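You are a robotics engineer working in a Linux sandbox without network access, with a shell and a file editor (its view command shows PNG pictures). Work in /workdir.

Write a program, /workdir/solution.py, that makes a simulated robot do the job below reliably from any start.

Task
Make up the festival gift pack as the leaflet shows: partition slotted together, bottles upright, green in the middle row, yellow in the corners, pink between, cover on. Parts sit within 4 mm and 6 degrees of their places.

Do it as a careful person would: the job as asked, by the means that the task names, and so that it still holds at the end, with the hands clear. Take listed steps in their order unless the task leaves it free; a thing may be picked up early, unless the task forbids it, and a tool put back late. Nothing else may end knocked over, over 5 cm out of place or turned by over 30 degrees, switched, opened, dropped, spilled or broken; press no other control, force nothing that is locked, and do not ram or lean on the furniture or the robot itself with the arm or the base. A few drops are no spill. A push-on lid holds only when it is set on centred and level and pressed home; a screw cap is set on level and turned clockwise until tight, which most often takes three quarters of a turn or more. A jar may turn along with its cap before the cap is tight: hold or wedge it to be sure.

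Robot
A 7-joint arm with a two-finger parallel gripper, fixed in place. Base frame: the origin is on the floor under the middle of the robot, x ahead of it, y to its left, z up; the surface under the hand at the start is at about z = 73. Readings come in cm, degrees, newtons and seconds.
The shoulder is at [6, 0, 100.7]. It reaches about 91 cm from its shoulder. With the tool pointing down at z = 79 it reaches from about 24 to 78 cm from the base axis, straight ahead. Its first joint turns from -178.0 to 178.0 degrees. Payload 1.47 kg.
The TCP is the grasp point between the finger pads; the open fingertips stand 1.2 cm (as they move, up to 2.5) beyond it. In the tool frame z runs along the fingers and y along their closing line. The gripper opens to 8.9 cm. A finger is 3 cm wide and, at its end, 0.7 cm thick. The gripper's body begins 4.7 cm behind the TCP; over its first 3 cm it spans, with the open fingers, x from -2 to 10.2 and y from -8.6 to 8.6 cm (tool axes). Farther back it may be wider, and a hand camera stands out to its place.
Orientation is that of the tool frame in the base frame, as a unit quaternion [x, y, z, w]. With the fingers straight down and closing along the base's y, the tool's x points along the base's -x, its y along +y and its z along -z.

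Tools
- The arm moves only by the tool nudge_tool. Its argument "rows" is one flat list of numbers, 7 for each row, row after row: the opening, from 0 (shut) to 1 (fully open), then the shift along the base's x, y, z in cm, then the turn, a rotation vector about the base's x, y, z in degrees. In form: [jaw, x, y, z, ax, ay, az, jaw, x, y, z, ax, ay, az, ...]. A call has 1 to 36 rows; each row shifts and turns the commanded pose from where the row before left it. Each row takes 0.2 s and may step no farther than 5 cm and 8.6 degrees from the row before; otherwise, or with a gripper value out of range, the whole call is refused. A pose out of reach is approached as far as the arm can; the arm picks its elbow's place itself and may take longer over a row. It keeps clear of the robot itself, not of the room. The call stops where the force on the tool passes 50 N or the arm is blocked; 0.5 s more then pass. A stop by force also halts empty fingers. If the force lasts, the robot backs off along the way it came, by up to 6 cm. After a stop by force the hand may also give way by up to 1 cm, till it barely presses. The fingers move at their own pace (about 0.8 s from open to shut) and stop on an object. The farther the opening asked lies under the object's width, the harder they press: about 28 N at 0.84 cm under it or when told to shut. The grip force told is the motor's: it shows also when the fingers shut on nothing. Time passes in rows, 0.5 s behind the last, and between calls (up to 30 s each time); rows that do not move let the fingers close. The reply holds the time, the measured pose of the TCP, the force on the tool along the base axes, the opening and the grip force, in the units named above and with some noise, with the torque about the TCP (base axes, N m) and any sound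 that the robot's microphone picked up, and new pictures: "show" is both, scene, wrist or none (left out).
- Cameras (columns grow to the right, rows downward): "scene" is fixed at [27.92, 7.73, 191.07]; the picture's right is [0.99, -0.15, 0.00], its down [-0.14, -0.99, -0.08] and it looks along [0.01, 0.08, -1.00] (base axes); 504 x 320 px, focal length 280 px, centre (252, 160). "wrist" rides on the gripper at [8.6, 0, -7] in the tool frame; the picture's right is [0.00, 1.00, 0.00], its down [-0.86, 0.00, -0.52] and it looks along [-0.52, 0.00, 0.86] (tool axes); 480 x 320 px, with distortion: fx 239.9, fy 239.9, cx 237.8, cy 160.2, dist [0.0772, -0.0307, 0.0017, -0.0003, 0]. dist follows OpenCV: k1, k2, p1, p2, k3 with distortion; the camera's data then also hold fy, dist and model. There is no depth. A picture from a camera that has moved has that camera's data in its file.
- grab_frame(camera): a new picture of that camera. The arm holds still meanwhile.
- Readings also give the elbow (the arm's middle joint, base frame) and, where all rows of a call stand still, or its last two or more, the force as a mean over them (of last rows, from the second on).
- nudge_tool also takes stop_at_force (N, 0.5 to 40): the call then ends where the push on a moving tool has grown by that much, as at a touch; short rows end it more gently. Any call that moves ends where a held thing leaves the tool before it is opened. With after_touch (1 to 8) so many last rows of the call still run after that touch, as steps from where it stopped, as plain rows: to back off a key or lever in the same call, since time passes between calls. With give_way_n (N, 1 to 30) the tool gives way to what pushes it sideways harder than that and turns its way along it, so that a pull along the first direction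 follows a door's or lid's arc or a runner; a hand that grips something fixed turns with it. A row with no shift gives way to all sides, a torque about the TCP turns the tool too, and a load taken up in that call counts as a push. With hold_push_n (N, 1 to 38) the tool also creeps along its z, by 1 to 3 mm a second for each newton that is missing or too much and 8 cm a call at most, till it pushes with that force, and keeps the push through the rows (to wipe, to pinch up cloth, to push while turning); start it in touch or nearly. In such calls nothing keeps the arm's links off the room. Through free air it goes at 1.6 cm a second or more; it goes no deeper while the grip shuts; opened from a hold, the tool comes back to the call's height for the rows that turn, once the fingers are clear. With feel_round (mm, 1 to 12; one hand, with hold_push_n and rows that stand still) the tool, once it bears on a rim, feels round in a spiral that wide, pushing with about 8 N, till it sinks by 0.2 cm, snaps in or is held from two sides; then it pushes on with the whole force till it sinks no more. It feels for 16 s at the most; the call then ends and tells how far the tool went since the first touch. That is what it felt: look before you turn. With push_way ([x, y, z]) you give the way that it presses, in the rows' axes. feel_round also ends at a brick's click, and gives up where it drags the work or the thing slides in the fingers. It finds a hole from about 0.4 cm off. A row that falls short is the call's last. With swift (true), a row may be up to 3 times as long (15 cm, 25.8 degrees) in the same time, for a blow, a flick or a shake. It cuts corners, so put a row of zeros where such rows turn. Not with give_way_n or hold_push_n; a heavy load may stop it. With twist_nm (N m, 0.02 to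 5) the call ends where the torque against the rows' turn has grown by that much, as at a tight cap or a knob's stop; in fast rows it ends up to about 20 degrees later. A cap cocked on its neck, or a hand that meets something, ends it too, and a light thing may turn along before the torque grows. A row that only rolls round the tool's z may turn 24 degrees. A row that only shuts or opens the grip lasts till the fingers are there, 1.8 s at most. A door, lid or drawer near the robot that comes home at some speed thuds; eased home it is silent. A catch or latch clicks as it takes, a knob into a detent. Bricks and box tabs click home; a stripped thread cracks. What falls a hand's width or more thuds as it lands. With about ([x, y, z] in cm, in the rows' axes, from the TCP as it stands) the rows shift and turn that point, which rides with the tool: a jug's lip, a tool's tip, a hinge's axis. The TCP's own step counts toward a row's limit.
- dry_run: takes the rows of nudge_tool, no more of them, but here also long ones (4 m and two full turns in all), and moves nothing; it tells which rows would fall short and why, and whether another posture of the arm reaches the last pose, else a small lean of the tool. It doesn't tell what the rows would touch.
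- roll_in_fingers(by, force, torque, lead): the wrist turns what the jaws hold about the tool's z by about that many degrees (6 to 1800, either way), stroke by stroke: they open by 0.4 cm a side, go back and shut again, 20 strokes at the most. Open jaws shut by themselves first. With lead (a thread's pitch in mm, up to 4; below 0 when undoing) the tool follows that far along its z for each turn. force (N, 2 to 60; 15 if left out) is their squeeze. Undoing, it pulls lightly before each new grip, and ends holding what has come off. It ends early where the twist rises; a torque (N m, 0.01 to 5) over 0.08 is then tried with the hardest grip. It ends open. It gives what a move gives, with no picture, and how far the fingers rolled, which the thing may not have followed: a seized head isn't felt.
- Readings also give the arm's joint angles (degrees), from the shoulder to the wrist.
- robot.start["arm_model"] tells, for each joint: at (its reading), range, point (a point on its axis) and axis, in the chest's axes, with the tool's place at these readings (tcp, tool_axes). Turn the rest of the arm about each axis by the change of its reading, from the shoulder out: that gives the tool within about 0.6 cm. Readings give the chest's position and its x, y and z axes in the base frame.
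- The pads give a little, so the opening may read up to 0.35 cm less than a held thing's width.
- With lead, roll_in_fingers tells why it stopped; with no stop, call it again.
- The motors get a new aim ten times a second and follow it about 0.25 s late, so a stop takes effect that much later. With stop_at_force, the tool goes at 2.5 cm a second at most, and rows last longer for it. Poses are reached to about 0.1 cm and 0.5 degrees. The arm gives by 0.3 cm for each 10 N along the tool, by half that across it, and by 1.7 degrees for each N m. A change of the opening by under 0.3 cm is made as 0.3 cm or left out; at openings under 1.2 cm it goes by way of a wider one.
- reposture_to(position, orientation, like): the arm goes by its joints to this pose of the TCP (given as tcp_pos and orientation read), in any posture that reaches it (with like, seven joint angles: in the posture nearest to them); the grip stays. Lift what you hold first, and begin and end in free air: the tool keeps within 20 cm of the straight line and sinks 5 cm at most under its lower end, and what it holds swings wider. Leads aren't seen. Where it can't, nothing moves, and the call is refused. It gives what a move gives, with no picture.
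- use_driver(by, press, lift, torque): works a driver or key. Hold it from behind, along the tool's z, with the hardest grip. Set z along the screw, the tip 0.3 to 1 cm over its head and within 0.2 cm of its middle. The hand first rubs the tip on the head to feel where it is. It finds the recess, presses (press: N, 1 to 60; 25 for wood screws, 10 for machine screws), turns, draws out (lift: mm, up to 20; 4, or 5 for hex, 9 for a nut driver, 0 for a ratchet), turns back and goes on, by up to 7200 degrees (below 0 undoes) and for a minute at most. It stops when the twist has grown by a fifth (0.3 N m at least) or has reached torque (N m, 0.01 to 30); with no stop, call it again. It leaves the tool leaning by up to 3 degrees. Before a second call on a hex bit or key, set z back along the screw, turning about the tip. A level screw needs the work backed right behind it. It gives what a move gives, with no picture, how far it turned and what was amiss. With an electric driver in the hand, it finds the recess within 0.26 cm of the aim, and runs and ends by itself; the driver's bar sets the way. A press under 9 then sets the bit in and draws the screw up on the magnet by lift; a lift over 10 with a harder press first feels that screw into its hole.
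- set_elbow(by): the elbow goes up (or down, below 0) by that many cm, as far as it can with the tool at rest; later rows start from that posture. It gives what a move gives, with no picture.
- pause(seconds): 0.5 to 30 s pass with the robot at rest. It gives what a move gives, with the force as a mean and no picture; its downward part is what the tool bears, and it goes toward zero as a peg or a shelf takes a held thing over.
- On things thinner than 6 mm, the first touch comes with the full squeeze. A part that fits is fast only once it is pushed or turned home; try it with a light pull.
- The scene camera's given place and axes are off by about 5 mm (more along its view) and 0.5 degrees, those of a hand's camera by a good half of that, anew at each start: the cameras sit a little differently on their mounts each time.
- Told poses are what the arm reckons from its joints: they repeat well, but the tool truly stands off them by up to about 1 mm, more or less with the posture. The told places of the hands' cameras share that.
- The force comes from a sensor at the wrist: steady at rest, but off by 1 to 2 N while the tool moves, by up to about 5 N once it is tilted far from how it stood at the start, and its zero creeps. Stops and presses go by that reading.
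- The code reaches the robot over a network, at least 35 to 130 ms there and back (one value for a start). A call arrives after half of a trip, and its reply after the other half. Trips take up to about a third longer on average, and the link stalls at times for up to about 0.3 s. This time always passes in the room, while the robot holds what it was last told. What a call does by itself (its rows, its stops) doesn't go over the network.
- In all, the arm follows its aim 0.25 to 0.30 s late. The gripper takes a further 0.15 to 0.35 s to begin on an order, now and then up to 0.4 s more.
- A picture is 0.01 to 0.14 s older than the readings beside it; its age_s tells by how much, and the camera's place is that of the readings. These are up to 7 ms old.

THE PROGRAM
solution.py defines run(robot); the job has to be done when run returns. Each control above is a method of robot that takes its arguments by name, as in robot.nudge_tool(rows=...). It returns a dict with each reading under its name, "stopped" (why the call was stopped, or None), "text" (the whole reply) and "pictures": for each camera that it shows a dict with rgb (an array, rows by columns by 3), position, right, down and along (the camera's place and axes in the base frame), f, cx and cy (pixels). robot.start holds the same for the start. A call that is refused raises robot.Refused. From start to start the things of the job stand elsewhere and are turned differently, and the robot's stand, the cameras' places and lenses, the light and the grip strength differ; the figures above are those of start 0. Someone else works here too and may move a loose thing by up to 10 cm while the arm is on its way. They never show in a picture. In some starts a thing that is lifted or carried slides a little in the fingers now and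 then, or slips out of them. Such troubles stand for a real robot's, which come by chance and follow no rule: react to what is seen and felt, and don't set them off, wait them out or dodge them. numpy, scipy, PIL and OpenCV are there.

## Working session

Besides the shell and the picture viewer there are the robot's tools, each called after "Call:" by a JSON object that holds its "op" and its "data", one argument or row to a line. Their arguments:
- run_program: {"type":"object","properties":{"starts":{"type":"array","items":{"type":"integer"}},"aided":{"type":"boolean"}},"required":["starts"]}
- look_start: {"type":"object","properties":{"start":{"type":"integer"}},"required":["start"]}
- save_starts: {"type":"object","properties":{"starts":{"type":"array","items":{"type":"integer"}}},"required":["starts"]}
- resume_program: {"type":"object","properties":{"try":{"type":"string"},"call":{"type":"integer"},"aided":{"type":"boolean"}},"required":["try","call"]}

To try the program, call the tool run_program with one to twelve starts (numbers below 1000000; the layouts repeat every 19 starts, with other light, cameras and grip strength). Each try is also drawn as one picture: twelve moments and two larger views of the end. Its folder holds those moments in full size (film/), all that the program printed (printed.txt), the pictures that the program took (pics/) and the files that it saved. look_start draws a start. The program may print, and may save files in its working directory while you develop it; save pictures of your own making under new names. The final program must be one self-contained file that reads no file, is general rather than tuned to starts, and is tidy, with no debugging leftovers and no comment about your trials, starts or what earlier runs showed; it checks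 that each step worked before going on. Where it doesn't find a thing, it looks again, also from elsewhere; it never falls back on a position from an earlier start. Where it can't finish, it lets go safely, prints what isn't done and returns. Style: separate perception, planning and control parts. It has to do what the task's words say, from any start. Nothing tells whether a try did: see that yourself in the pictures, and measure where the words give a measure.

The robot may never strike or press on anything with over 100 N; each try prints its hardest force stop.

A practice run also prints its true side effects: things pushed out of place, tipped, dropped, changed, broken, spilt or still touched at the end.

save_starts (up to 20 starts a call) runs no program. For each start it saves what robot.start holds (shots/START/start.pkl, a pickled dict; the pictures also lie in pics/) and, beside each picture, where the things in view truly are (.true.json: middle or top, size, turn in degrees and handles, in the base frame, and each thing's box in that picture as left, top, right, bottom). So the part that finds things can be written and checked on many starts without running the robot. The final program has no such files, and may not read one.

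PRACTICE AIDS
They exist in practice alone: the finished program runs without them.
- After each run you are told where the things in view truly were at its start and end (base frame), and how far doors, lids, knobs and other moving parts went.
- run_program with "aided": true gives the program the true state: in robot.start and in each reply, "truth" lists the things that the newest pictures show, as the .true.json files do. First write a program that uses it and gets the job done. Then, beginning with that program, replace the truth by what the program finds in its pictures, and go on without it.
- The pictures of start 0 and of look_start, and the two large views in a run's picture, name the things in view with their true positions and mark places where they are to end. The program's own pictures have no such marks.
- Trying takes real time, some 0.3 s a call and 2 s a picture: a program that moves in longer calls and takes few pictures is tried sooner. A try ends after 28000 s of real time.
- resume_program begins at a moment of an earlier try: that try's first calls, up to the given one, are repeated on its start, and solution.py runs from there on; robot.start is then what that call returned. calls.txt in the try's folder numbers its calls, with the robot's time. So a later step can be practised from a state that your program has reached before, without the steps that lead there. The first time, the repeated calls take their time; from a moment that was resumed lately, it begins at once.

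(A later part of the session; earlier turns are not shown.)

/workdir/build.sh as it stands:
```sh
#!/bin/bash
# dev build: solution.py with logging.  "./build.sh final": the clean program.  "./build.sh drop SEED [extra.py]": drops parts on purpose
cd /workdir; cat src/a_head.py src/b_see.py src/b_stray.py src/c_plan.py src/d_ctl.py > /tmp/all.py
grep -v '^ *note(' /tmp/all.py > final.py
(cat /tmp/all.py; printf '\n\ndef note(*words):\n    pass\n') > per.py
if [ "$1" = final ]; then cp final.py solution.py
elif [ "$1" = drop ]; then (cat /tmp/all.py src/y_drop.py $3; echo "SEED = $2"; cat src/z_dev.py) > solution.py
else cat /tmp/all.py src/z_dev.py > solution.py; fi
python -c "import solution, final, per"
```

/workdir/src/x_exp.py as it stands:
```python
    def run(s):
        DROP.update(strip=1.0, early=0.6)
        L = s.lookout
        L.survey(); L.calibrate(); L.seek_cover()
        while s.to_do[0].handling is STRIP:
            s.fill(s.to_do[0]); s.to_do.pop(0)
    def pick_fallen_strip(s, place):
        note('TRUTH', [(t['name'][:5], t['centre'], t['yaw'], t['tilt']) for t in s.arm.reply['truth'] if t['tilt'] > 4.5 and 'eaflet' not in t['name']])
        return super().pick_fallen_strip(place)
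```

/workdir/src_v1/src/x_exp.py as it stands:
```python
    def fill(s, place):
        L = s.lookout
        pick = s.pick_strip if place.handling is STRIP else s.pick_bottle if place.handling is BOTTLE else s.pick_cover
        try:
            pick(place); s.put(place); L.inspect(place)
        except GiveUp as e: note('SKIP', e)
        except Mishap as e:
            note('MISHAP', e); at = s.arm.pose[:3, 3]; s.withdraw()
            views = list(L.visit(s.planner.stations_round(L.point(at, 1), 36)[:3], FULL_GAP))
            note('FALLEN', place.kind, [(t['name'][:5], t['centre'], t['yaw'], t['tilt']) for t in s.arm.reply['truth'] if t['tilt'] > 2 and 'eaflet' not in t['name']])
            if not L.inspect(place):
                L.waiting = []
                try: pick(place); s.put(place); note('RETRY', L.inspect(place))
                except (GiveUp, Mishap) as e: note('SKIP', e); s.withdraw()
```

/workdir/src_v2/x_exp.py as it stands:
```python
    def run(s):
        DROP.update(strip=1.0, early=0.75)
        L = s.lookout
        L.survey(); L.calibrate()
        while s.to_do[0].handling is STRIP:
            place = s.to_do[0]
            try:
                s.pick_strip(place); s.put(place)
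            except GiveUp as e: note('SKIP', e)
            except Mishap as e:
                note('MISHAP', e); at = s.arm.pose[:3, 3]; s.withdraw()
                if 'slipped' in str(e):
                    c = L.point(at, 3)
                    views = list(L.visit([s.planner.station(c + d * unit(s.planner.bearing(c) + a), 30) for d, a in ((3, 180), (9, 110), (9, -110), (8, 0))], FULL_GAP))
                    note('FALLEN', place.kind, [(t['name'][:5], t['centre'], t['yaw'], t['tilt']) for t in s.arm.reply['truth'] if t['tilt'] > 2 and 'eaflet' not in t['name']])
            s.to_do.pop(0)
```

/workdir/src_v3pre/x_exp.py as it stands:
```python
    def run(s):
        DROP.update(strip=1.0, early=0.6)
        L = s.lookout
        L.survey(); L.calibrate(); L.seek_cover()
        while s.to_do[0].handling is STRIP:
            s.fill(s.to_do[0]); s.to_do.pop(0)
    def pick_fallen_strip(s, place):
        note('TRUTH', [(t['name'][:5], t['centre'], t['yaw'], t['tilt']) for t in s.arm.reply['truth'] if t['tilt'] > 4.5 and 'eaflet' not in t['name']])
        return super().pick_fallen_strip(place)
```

```bash
cd /workdir && sed -n 280,545p src/b_see.py; cat lg.py endcheck.py
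```

```text
    across *= np.sign(((outside - uv) * across).sum(1))[:, None] / (np.linalg.norm(across, axis=1)[:, None] + 1e-9)
    limit = np.maximum(1.5, reach * view.camera.focal[0] / np.linalg.norm(transform(pose, points) - eye, axis=1))
    steps = np.arange(-limit.max() - 2.5, limit.max() + 2.6, 0.25)
    line = uv[:, None] + steps[None, :, None] * across[:, None]
    feature = shape.feature(view.rgb)
    beside = across[:, None, ::-1] * [0.7, -0.7]
    profile = np.mean([sample(feature, line + k * beside) for k in (-1, 0, 1)], 0)
    if profile.ndim == 3:
        inside = profile[:, :4].mean(1, keepdims=True)
        change = np.linalg.norm(profile - inside, axis=2) / (np.linalg.norm(inside, axis=2) + 0.05)
        profile = -0.5 * np.tanh(change / 0.5)
    fall = -4 * gaussian_filter1d(profile, 2.5, axis=1, order=1)
    best = np.where(np.abs(steps) <= limit[:, None], fall, -1).argmax(1)
    before, peak, after = (fall[np.arange(len(best)), best + k] for k in (-1, 0, 1))
    found = (peak > 0.008) & (peak >= before) & (peak >= after)
    offset = steps[best] + 0.125 * (before - after) / np.minimum(before - 2 * peak + after, -1e-9)
    return Trace(view, edges, edges.only(found), (uv + offset[:, None] * across)[found], across[found])


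@dataclass
class Fit:
    """A fitted pose and how well the pictures bear it out."""
    pose: np.ndarray
    support: float              # the share of the outline in sight that lies on an edge, in x or y, whichever is worse
    matches: int
    doubt: np.ndarray           # the standard error of each of the six coordinates

    def holds(self, support=0.55, matches=25):
        return self.support > support and self.matches > matches


def fit(views, shape, pose, slack, reaches=(0.6, 0.3, 0.15)):
    """Moves a pose onto the edges; slack tells how free each of its own six coordinates is."""
    slack = np.array(slack, float)
    free = slack > 0
    move = np.zeros(6)

    def moved(values):
        move[free] = values
        return pose @ small_move(move)

    def errors(values):
        return np.hstack([t.errors(moved(values)) for t in traces] + [0.3 * values / slack[free]])

    values = np.zeros(free.sum())
    for reach in reaches:
        traces = [trace(view, shape, moved(values), reach) for view in views]
        result = least_squares(errors, values, loss='cauchy', f_scale=max(0.5, 2.5 * reach), x_scale=slack[free])
        values = result.x
    matched = np.vstack([t.found.normals for t in traces])[np.abs(result.fun[:-len(values)]) < 0.9, :2]
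    sought = np.vstack([t.sought.normals for t in traces])[:, :2]
    support = ((matched ** 2).sum(0) + 1) / ((sought ** 2).sum(0) + 1)
    doubt = np.zeros(6)
    doubt[free] = 0.5 * np.sqrt(np.diag(np.linalg.inv(result.jac.T @ result.jac + np.diag(0.25 / slack[free] ** 2))))
    return Fit(moved(values), support[free[:2]].min(), len(matched), doubt)


def calibrate(camera, views, base):
    """Finds the camera's true seat, and the base's pose, from views all round the empty base."""
    shape = BaseShape([])

    def apply(values):
        camera.correction = values[:6]
        return base @ frame(values[6:9], values[9])

    def errors(values):
        pose = apply(values)
        return np.hstack([t.errors(pose) for t in traces] + [0.75 * values[:6]])

    values = np.r_[camera.correction, np.zeros(4)]
    own = [fit([view], shape, base, (1, 1, 1, 0.5, 0.5, 2), (1.0, 0.5, 0.25)) for view in views]
    traces = [trace(view, shape, f.pose, 0.15) for view, f in zip(views, own) if f.support > 0.5]
    for scale in (3.0, 0.5):
        values = least_squares(errors, values, loss='cauchy', f_scale=scale).x
    return fit(views, shape, apply(values), (1, 1, 1, 0, 0, 2), (0.15,))


# =============================================================================
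# Perception: finding the parts
# =============================================================================
def top_hat(image, size):
    """What stands out as narrower than size pixels."""
    kernel = cv2.getStructuringElement(cv2.MORPH_ELLIPSE, (int(size) | 1, int(size) | 1))
    return cv2.morphologyEx(image, cv2.MORPH_TOPHAT, kernel)


def stencil(pattern, radius, step, yaw):
    """A matched filter, turned by yaw, for a pattern that gives (weight, region) pairs over x and y."""
    ticks = np.arange(-round(radius / step), round(radius / step) + 1) * step
    u, v = np.meshgrid(ticks, ticks)
    c, s = unit(yaw)[:2]
    return sum(weight * region / region.sum() for weight, region in pattern(c * u + s * v, c * v - s * u))


def match(image, plane, step, pattern, radius, yaws, count=1, spacing=3.0):
    """The best places of a pattern in a plan, as (score, pose), best first."""
    scores = np.array([cv2.filter2D(image, -1, stencil(pattern, radius, step, yaw), borderType=cv2.BORDER_CONSTANT)
                       for yaw in yaws])
    best, turn = scores.max(0), scores.argmax(0)
    return [(score, plane @ frame((x, y, 0), yaws[turn[row, column]]))
            for score, x, y, row, column in peaks(best, step, count, spacing)]


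def peaks(score, step, count, spacing):
    """The highest points of a score map, as (score, x, y, row, column)."""
    score, found = score.astype(np.float32), []
    for _ in range(count):
        _, value, _, (column, row) = cv2.minMaxLoc(score)
        found.append((value, (column - score.shape[1] // 2) * step, (row - score.shape[0] // 2) * step, row, column))
        cv2.circle(score, (column, row), round(spacing / step), -1.0, -1)
    return found


def lip_pattern(x, y):
    outside = np.maximum(np.abs(x) - LIP_HALF[0], np.abs(y) - LIP_HALF[1]) - 0.3
    return [(1, np.abs(outside) < 0.35), (-1, np.abs(np.abs(outside) - 1.1) < 0.3)]


def ribbon_pattern(x, y):
    x, y = np.abs(x), np.abs(y)
    off = np.minimum(x, y)
    within = (x < COVER_HALF[0]) & (y < COVER_HALF[1])
    beyond = ~within & (x < COVER_HALF[0] + 2.5) & (y < COVER_HALF[1] + 2.5) & (off < RIBBON_HALF_WIDTH)
    return [(1, within & (off < RIBBON_HALF_WIDTH)), (-0.8, within & (off > 1.4) & (off < 2.4)), (-0.2, beyond)]


def rack_pattern(x, y):
    off = np.abs(wrap(y, STRIP_SPACING))
    within = (np.abs(x) < 7.5) & (np.abs(y) < 2.5 * STRIP_SPACING)
    return [(1, within & (off < 0.25)), (-1, within & (off > 0.55))]


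def strip_pattern(kind):
    end = STRIP_TOPS[kind][-1][1]

    def pattern(x, y):
        on_top = np.any([(x > low) & (x < high) for low, high in STRIP_TOPS[kind]], 0)
        on_line = np.abs(y) < STRIP_THICKNESS / 2
        beside = on_top & (np.abs(np.abs(y) - 0.5) < 0.15)
        past = [(-0.6, on_line & (side * x > end + 0.3) & (side * x < end + 2.0)) for side in (1, -1)]
        return [(1, on_line & on_top), (-1, beside)] + past
    return pattern


def find_base(view, z, yaw=0.0, bottles=()):
    """The base anywhere in a view, its lip at about height z and its ends nearest to yaw, or None."""
    step = 0.3
    plane, half = view.footprint(z)
    image, known = view.plan(plane, half, step)
    red, green, blue = np.moveaxis(cv2.GaussianBlur(image, (0, 0), 1.0), -1, 0)
    maroon = cv2.dilate(((red > 1.35 * green) & (blue > 0.85 * green)).astype(np.uint8), np.ones((7, 7), np.uint8))
    lip = np.clip(top_hat(goldness(image), 1.6 / step) / 0.12, 0, 1) * maroon * known
    for score, pose in match(lip, plane, step, lip_pattern, 15.0, np.arange(0, 180, 3.0), count=2):
        if score > 0.12:
            found = fit([view], BaseShape(bottles), nearest_way_round(pose, yaw), (1, 1, 0.5, 0, 0, 3), (0.8, 0.4, 0.15))
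            if found.holds(matches=50) and found.doubt[:2].max() < 0.05:
                return found
    return None


def find_cover(view, z):
    """The cover anywhere in a view, its top at about height z, or None."""
    step = 0.3
    plane, half = view.footprint(z)
    image, known = view.plan(plane, half, step)
    ribbon = np.clip(top_hat(goldness(image), 4.0 / step) / 0.15, 0, 1) * known
    for score, pose in match(ribbon, plane, step, ribbon_pattern, 14.5, np.arange(0, 180, 3.0), count=2):
        if score > 0.25:
            fits = [fit([view], CoverShape, pose @ frame(yaw=turn), (1, 1, 0.5, 0, 0, 3), (0.8, 0.4, 0.15))
                    for turn in (0, 90)]
            found = max(fits, key=lambda f: f.support)
            if found.holds(0.65, 70):
                return found
    return None


def strip_ridges(image, known, step):
    """How much each point of a plan looks like the narrow tan edge of a strip."""
    red, green, blue = np.moveaxis(cv2.GaussianBlur(image, (0, 0), 0.1 / step), -1, 0)
    tan = (red > 1.12 * blue) & (green > 1.03 * blue) & (red > green) & (red < 1.5 * green)
    grey = (red < 1.1 * blue) & (red > 0.25)
    return np.clip(top_hat(brightness(image) * np.where(grey, 0.5, 1).astype(np.float32), 0.9 / step) / 0.12, 0, 1) * tan * known


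def find_rack(view, z):
    """The pose of the middle of the row of strips in a view, as (score, pose), or None."""
    step = 0.2
    plane, half = view.footprint(z)
    ridges = strip_ridges(*view.plan(plane, half, step), step)
    (score, pose), = match(ridges, plane, step, rack_pattern, 9.6, np.arange(0, 180, 3.0))
    return (score, pose) if score > 0.5 else None


def find_strips(view, near, half, turn):
    """The standing strips round a pose, turned from it by up to turn, as (kind, pose)."""
    step = 0.1
    ridges = strip_ridges(*view.plan(near, np.add(half, 12.5), step), step)
    yaws = np.arange(-turn, turn + 0.1, 1.5)
    guesses = [(score, kind, pose) for kind in STRIP_TOPS
               for score, pose in match(ridges, near, step, strip_pattern(kind), 12.5, yaws, count=12, spacing=1.5)]
    strips = []
    for score, kind, pose in sorted(guesses, key=lambda guess: -guess[0]):
        offsets = [transform(inverse(other), pose[:3, 3]) for _, other in strips]
        if score > 0.3 and not any(abs(y) < 0.9 and abs(x) < 15 for x, y, _ in offsets):
            strips.append((kind, pose))
    return strips


def colour_masks(rgb):
    """Where an image has each of the bottles' colours, in the order of COLOURS."""
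    red, green, blue = np.moveaxis(rgb, -1, 0)
    return np.array([(green > 1.2 * red) & (green > 1.1 * blue),
                     (red > 1.3 * green) & (blue > 1.1 * green),
                     (green > 1.85 * blue) & (red > green) & (red < 1.5 * green)]) & (rgb.max(-1) > 0.12)


def cap_scores(view, plane, half, step):
    """For each point of a plan, how well a plain disc of a cap's size fits there: a map for each colour."""
    image, known = view.plan(plane, half, step)
    image = cv2.GaussianBlur(image, (0, 0), 0.08 / step)
    size = round(1.4 / step) | 1
    middle = cv2.blur(image, (size, size))
    level = np.linalg.norm(middle, axis=-1) + 0.05

    def difference(offset):
        shift = np.float32([[1, 0, -offset[0] / step], [0, 1, -offset[1] / step]])
        there = cv2.warpAffine(image, shift, known.shape[::-1], borderMode=cv2.BORDER_REPLICATE)
        return np.linalg.norm(there - middle, axis=-1) / level

    def evidence(out):
        inside, outside = difference(out * (CAP_RADIUS - 0.42)), difference(out * (CAP_RADIUS + 0.33))
        return np.clip(outside / 0.15, 0, 1) - np.clip(inside / 0.2 - 0.4, 0, 1)

    whole = cv2.erode(known.astype(np.uint8), np.ones((2 * size, 2 * size), np.uint8))
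    return np.mean([evidence(unit(angle)) for angle in range(0, 360, 20)], 0) * whole * colour_masks(middle)


def find_caps(views, plane, half):
    """The caps near a plane's height, as (colour, Fit). Of several views, at least two have to show each."""
    step = 0.15
    maps = [cap_scores(view, plane, half, step) for view in views]
    slack = (1, 1, 0.5 if len(views) > 1 else 0, 0, 0, 0)
    caps = []
    for colour, scores in zip(COLOURS, zip(*maps)):
        widened = [(cv2.dilate(score, np.ones((5, 5), np.uint8)) + score) / 2 for score in scores]
        for score, x, y, _, _ in peaks(np.sort(widened, 0)[-2:].min(0), step, 8, 2.5):
            if score > 0.6:
                found = fit(views, CapShape(), plane @ frame((x, y, 0)), slack, (0.3, 0.15))
                if found.holds():
                    caps.append((colour, found))
    return caps


def fit_cap(views, guess):
    """The best fit of one cap, from starts all round a guess."""
    starts = [guess] + [shifted(guess, 0.5 * unit(angle)) for angle in range(0, 360, 60)]
    return max((fit(views, CapShape(), start, (0.5, 0.5, 0.5, 0, 0, 0), (0.4, 0.2, 0.1)) for start in starts),
               key=lambda found: found.support)


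def colour_at(view, pose):
    """Which of the bottles' colours a view shows at a pose, or None."""
    masks = colour_masks(view.plan(pose, (0.6, 0.6), 0.15)[0].mean((0, 1)))
    return COLOURS[masks.argmax()] if masks.any() else None


import sys,re,glob
pat=sys.argv[2] if len(sys.argv)>2 else 'TRUTH|measured|top edge|raising|MISHAP|edge|laid|home|AGAIN|standing|^   #|Error|REFUS'
n=int(sys.argv[3]) if len(sys.argv)>3 else 14
for d in sorted(glob.glob(f'runs/{sys.argv[1]}*')):
    L=[l for l in open(d+'/log.txt').read().split('\n') if re.search(pat,l)]
    print('==',d)
    for l in L[:n]: print(re.sub(r' +',' ',re.sub(r'standing (\d) .*',lambda m:'standing %s: %d long %d short'%(m[1],m[0].count('long'),m[0].count('short')),l))[:230])
"""dev: end errors from the truth in an aided run's last pictures"""
import sys,glob,os
from L import *
def check(name):
    R=Run(name); tr=R.r(len(R.calls)).get('truth',[])
    for k in R.pics[-2:]:
        for t in R.r(k).get('truth',[]):
            if not any(t['name']==u['name'] and np.linalg.norm(np.subtract(t['centre'],u['centre']))<.5 for u in tr): tr=tr+[t]
    b=[t for t in tr if 'base' in t['name']]
    if not b: return print(name,'no base')
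    B=frame(b[0]['centre'],b[0]['yaw']); worst={}
    for t in tr:
        if t is b[0]: continue
        p=transform(inverse(B),t['centre']); key={'khus':'green','rose':'pink','mang':'yellow','long':'long','shor':'short','gift':'cover'}.get(t['name'][:4])
        if not key: continue
        d=min(np.linalg.norm(p[:2]-pl.pose[:2,3]) for pl in leaflet() if pl.kind==key)
        w=worst.setdefault(key,[0,0,0]); w[0]+=1; w[1]=max(w[1],d); w[2]=max(w[2],t['tilt'])
    print(name,' '.join(f"{k}:{v[0]}/{v[1]:.2f}/{v[2]}" for k,v in worst.items()))
for d in sorted(glob.glob(f'/workdir/runs/{sys.argv[1]}_*')): check(os.path.basename(d))
```

```bash
cd /workdir && ./build.sh drop 1 src/x_exp.py && df -h /workdir | tail -1 && du -sh runs
```

```text
/dev/vda        252G  4.9G   77G   6% /
3.5G	runs
```

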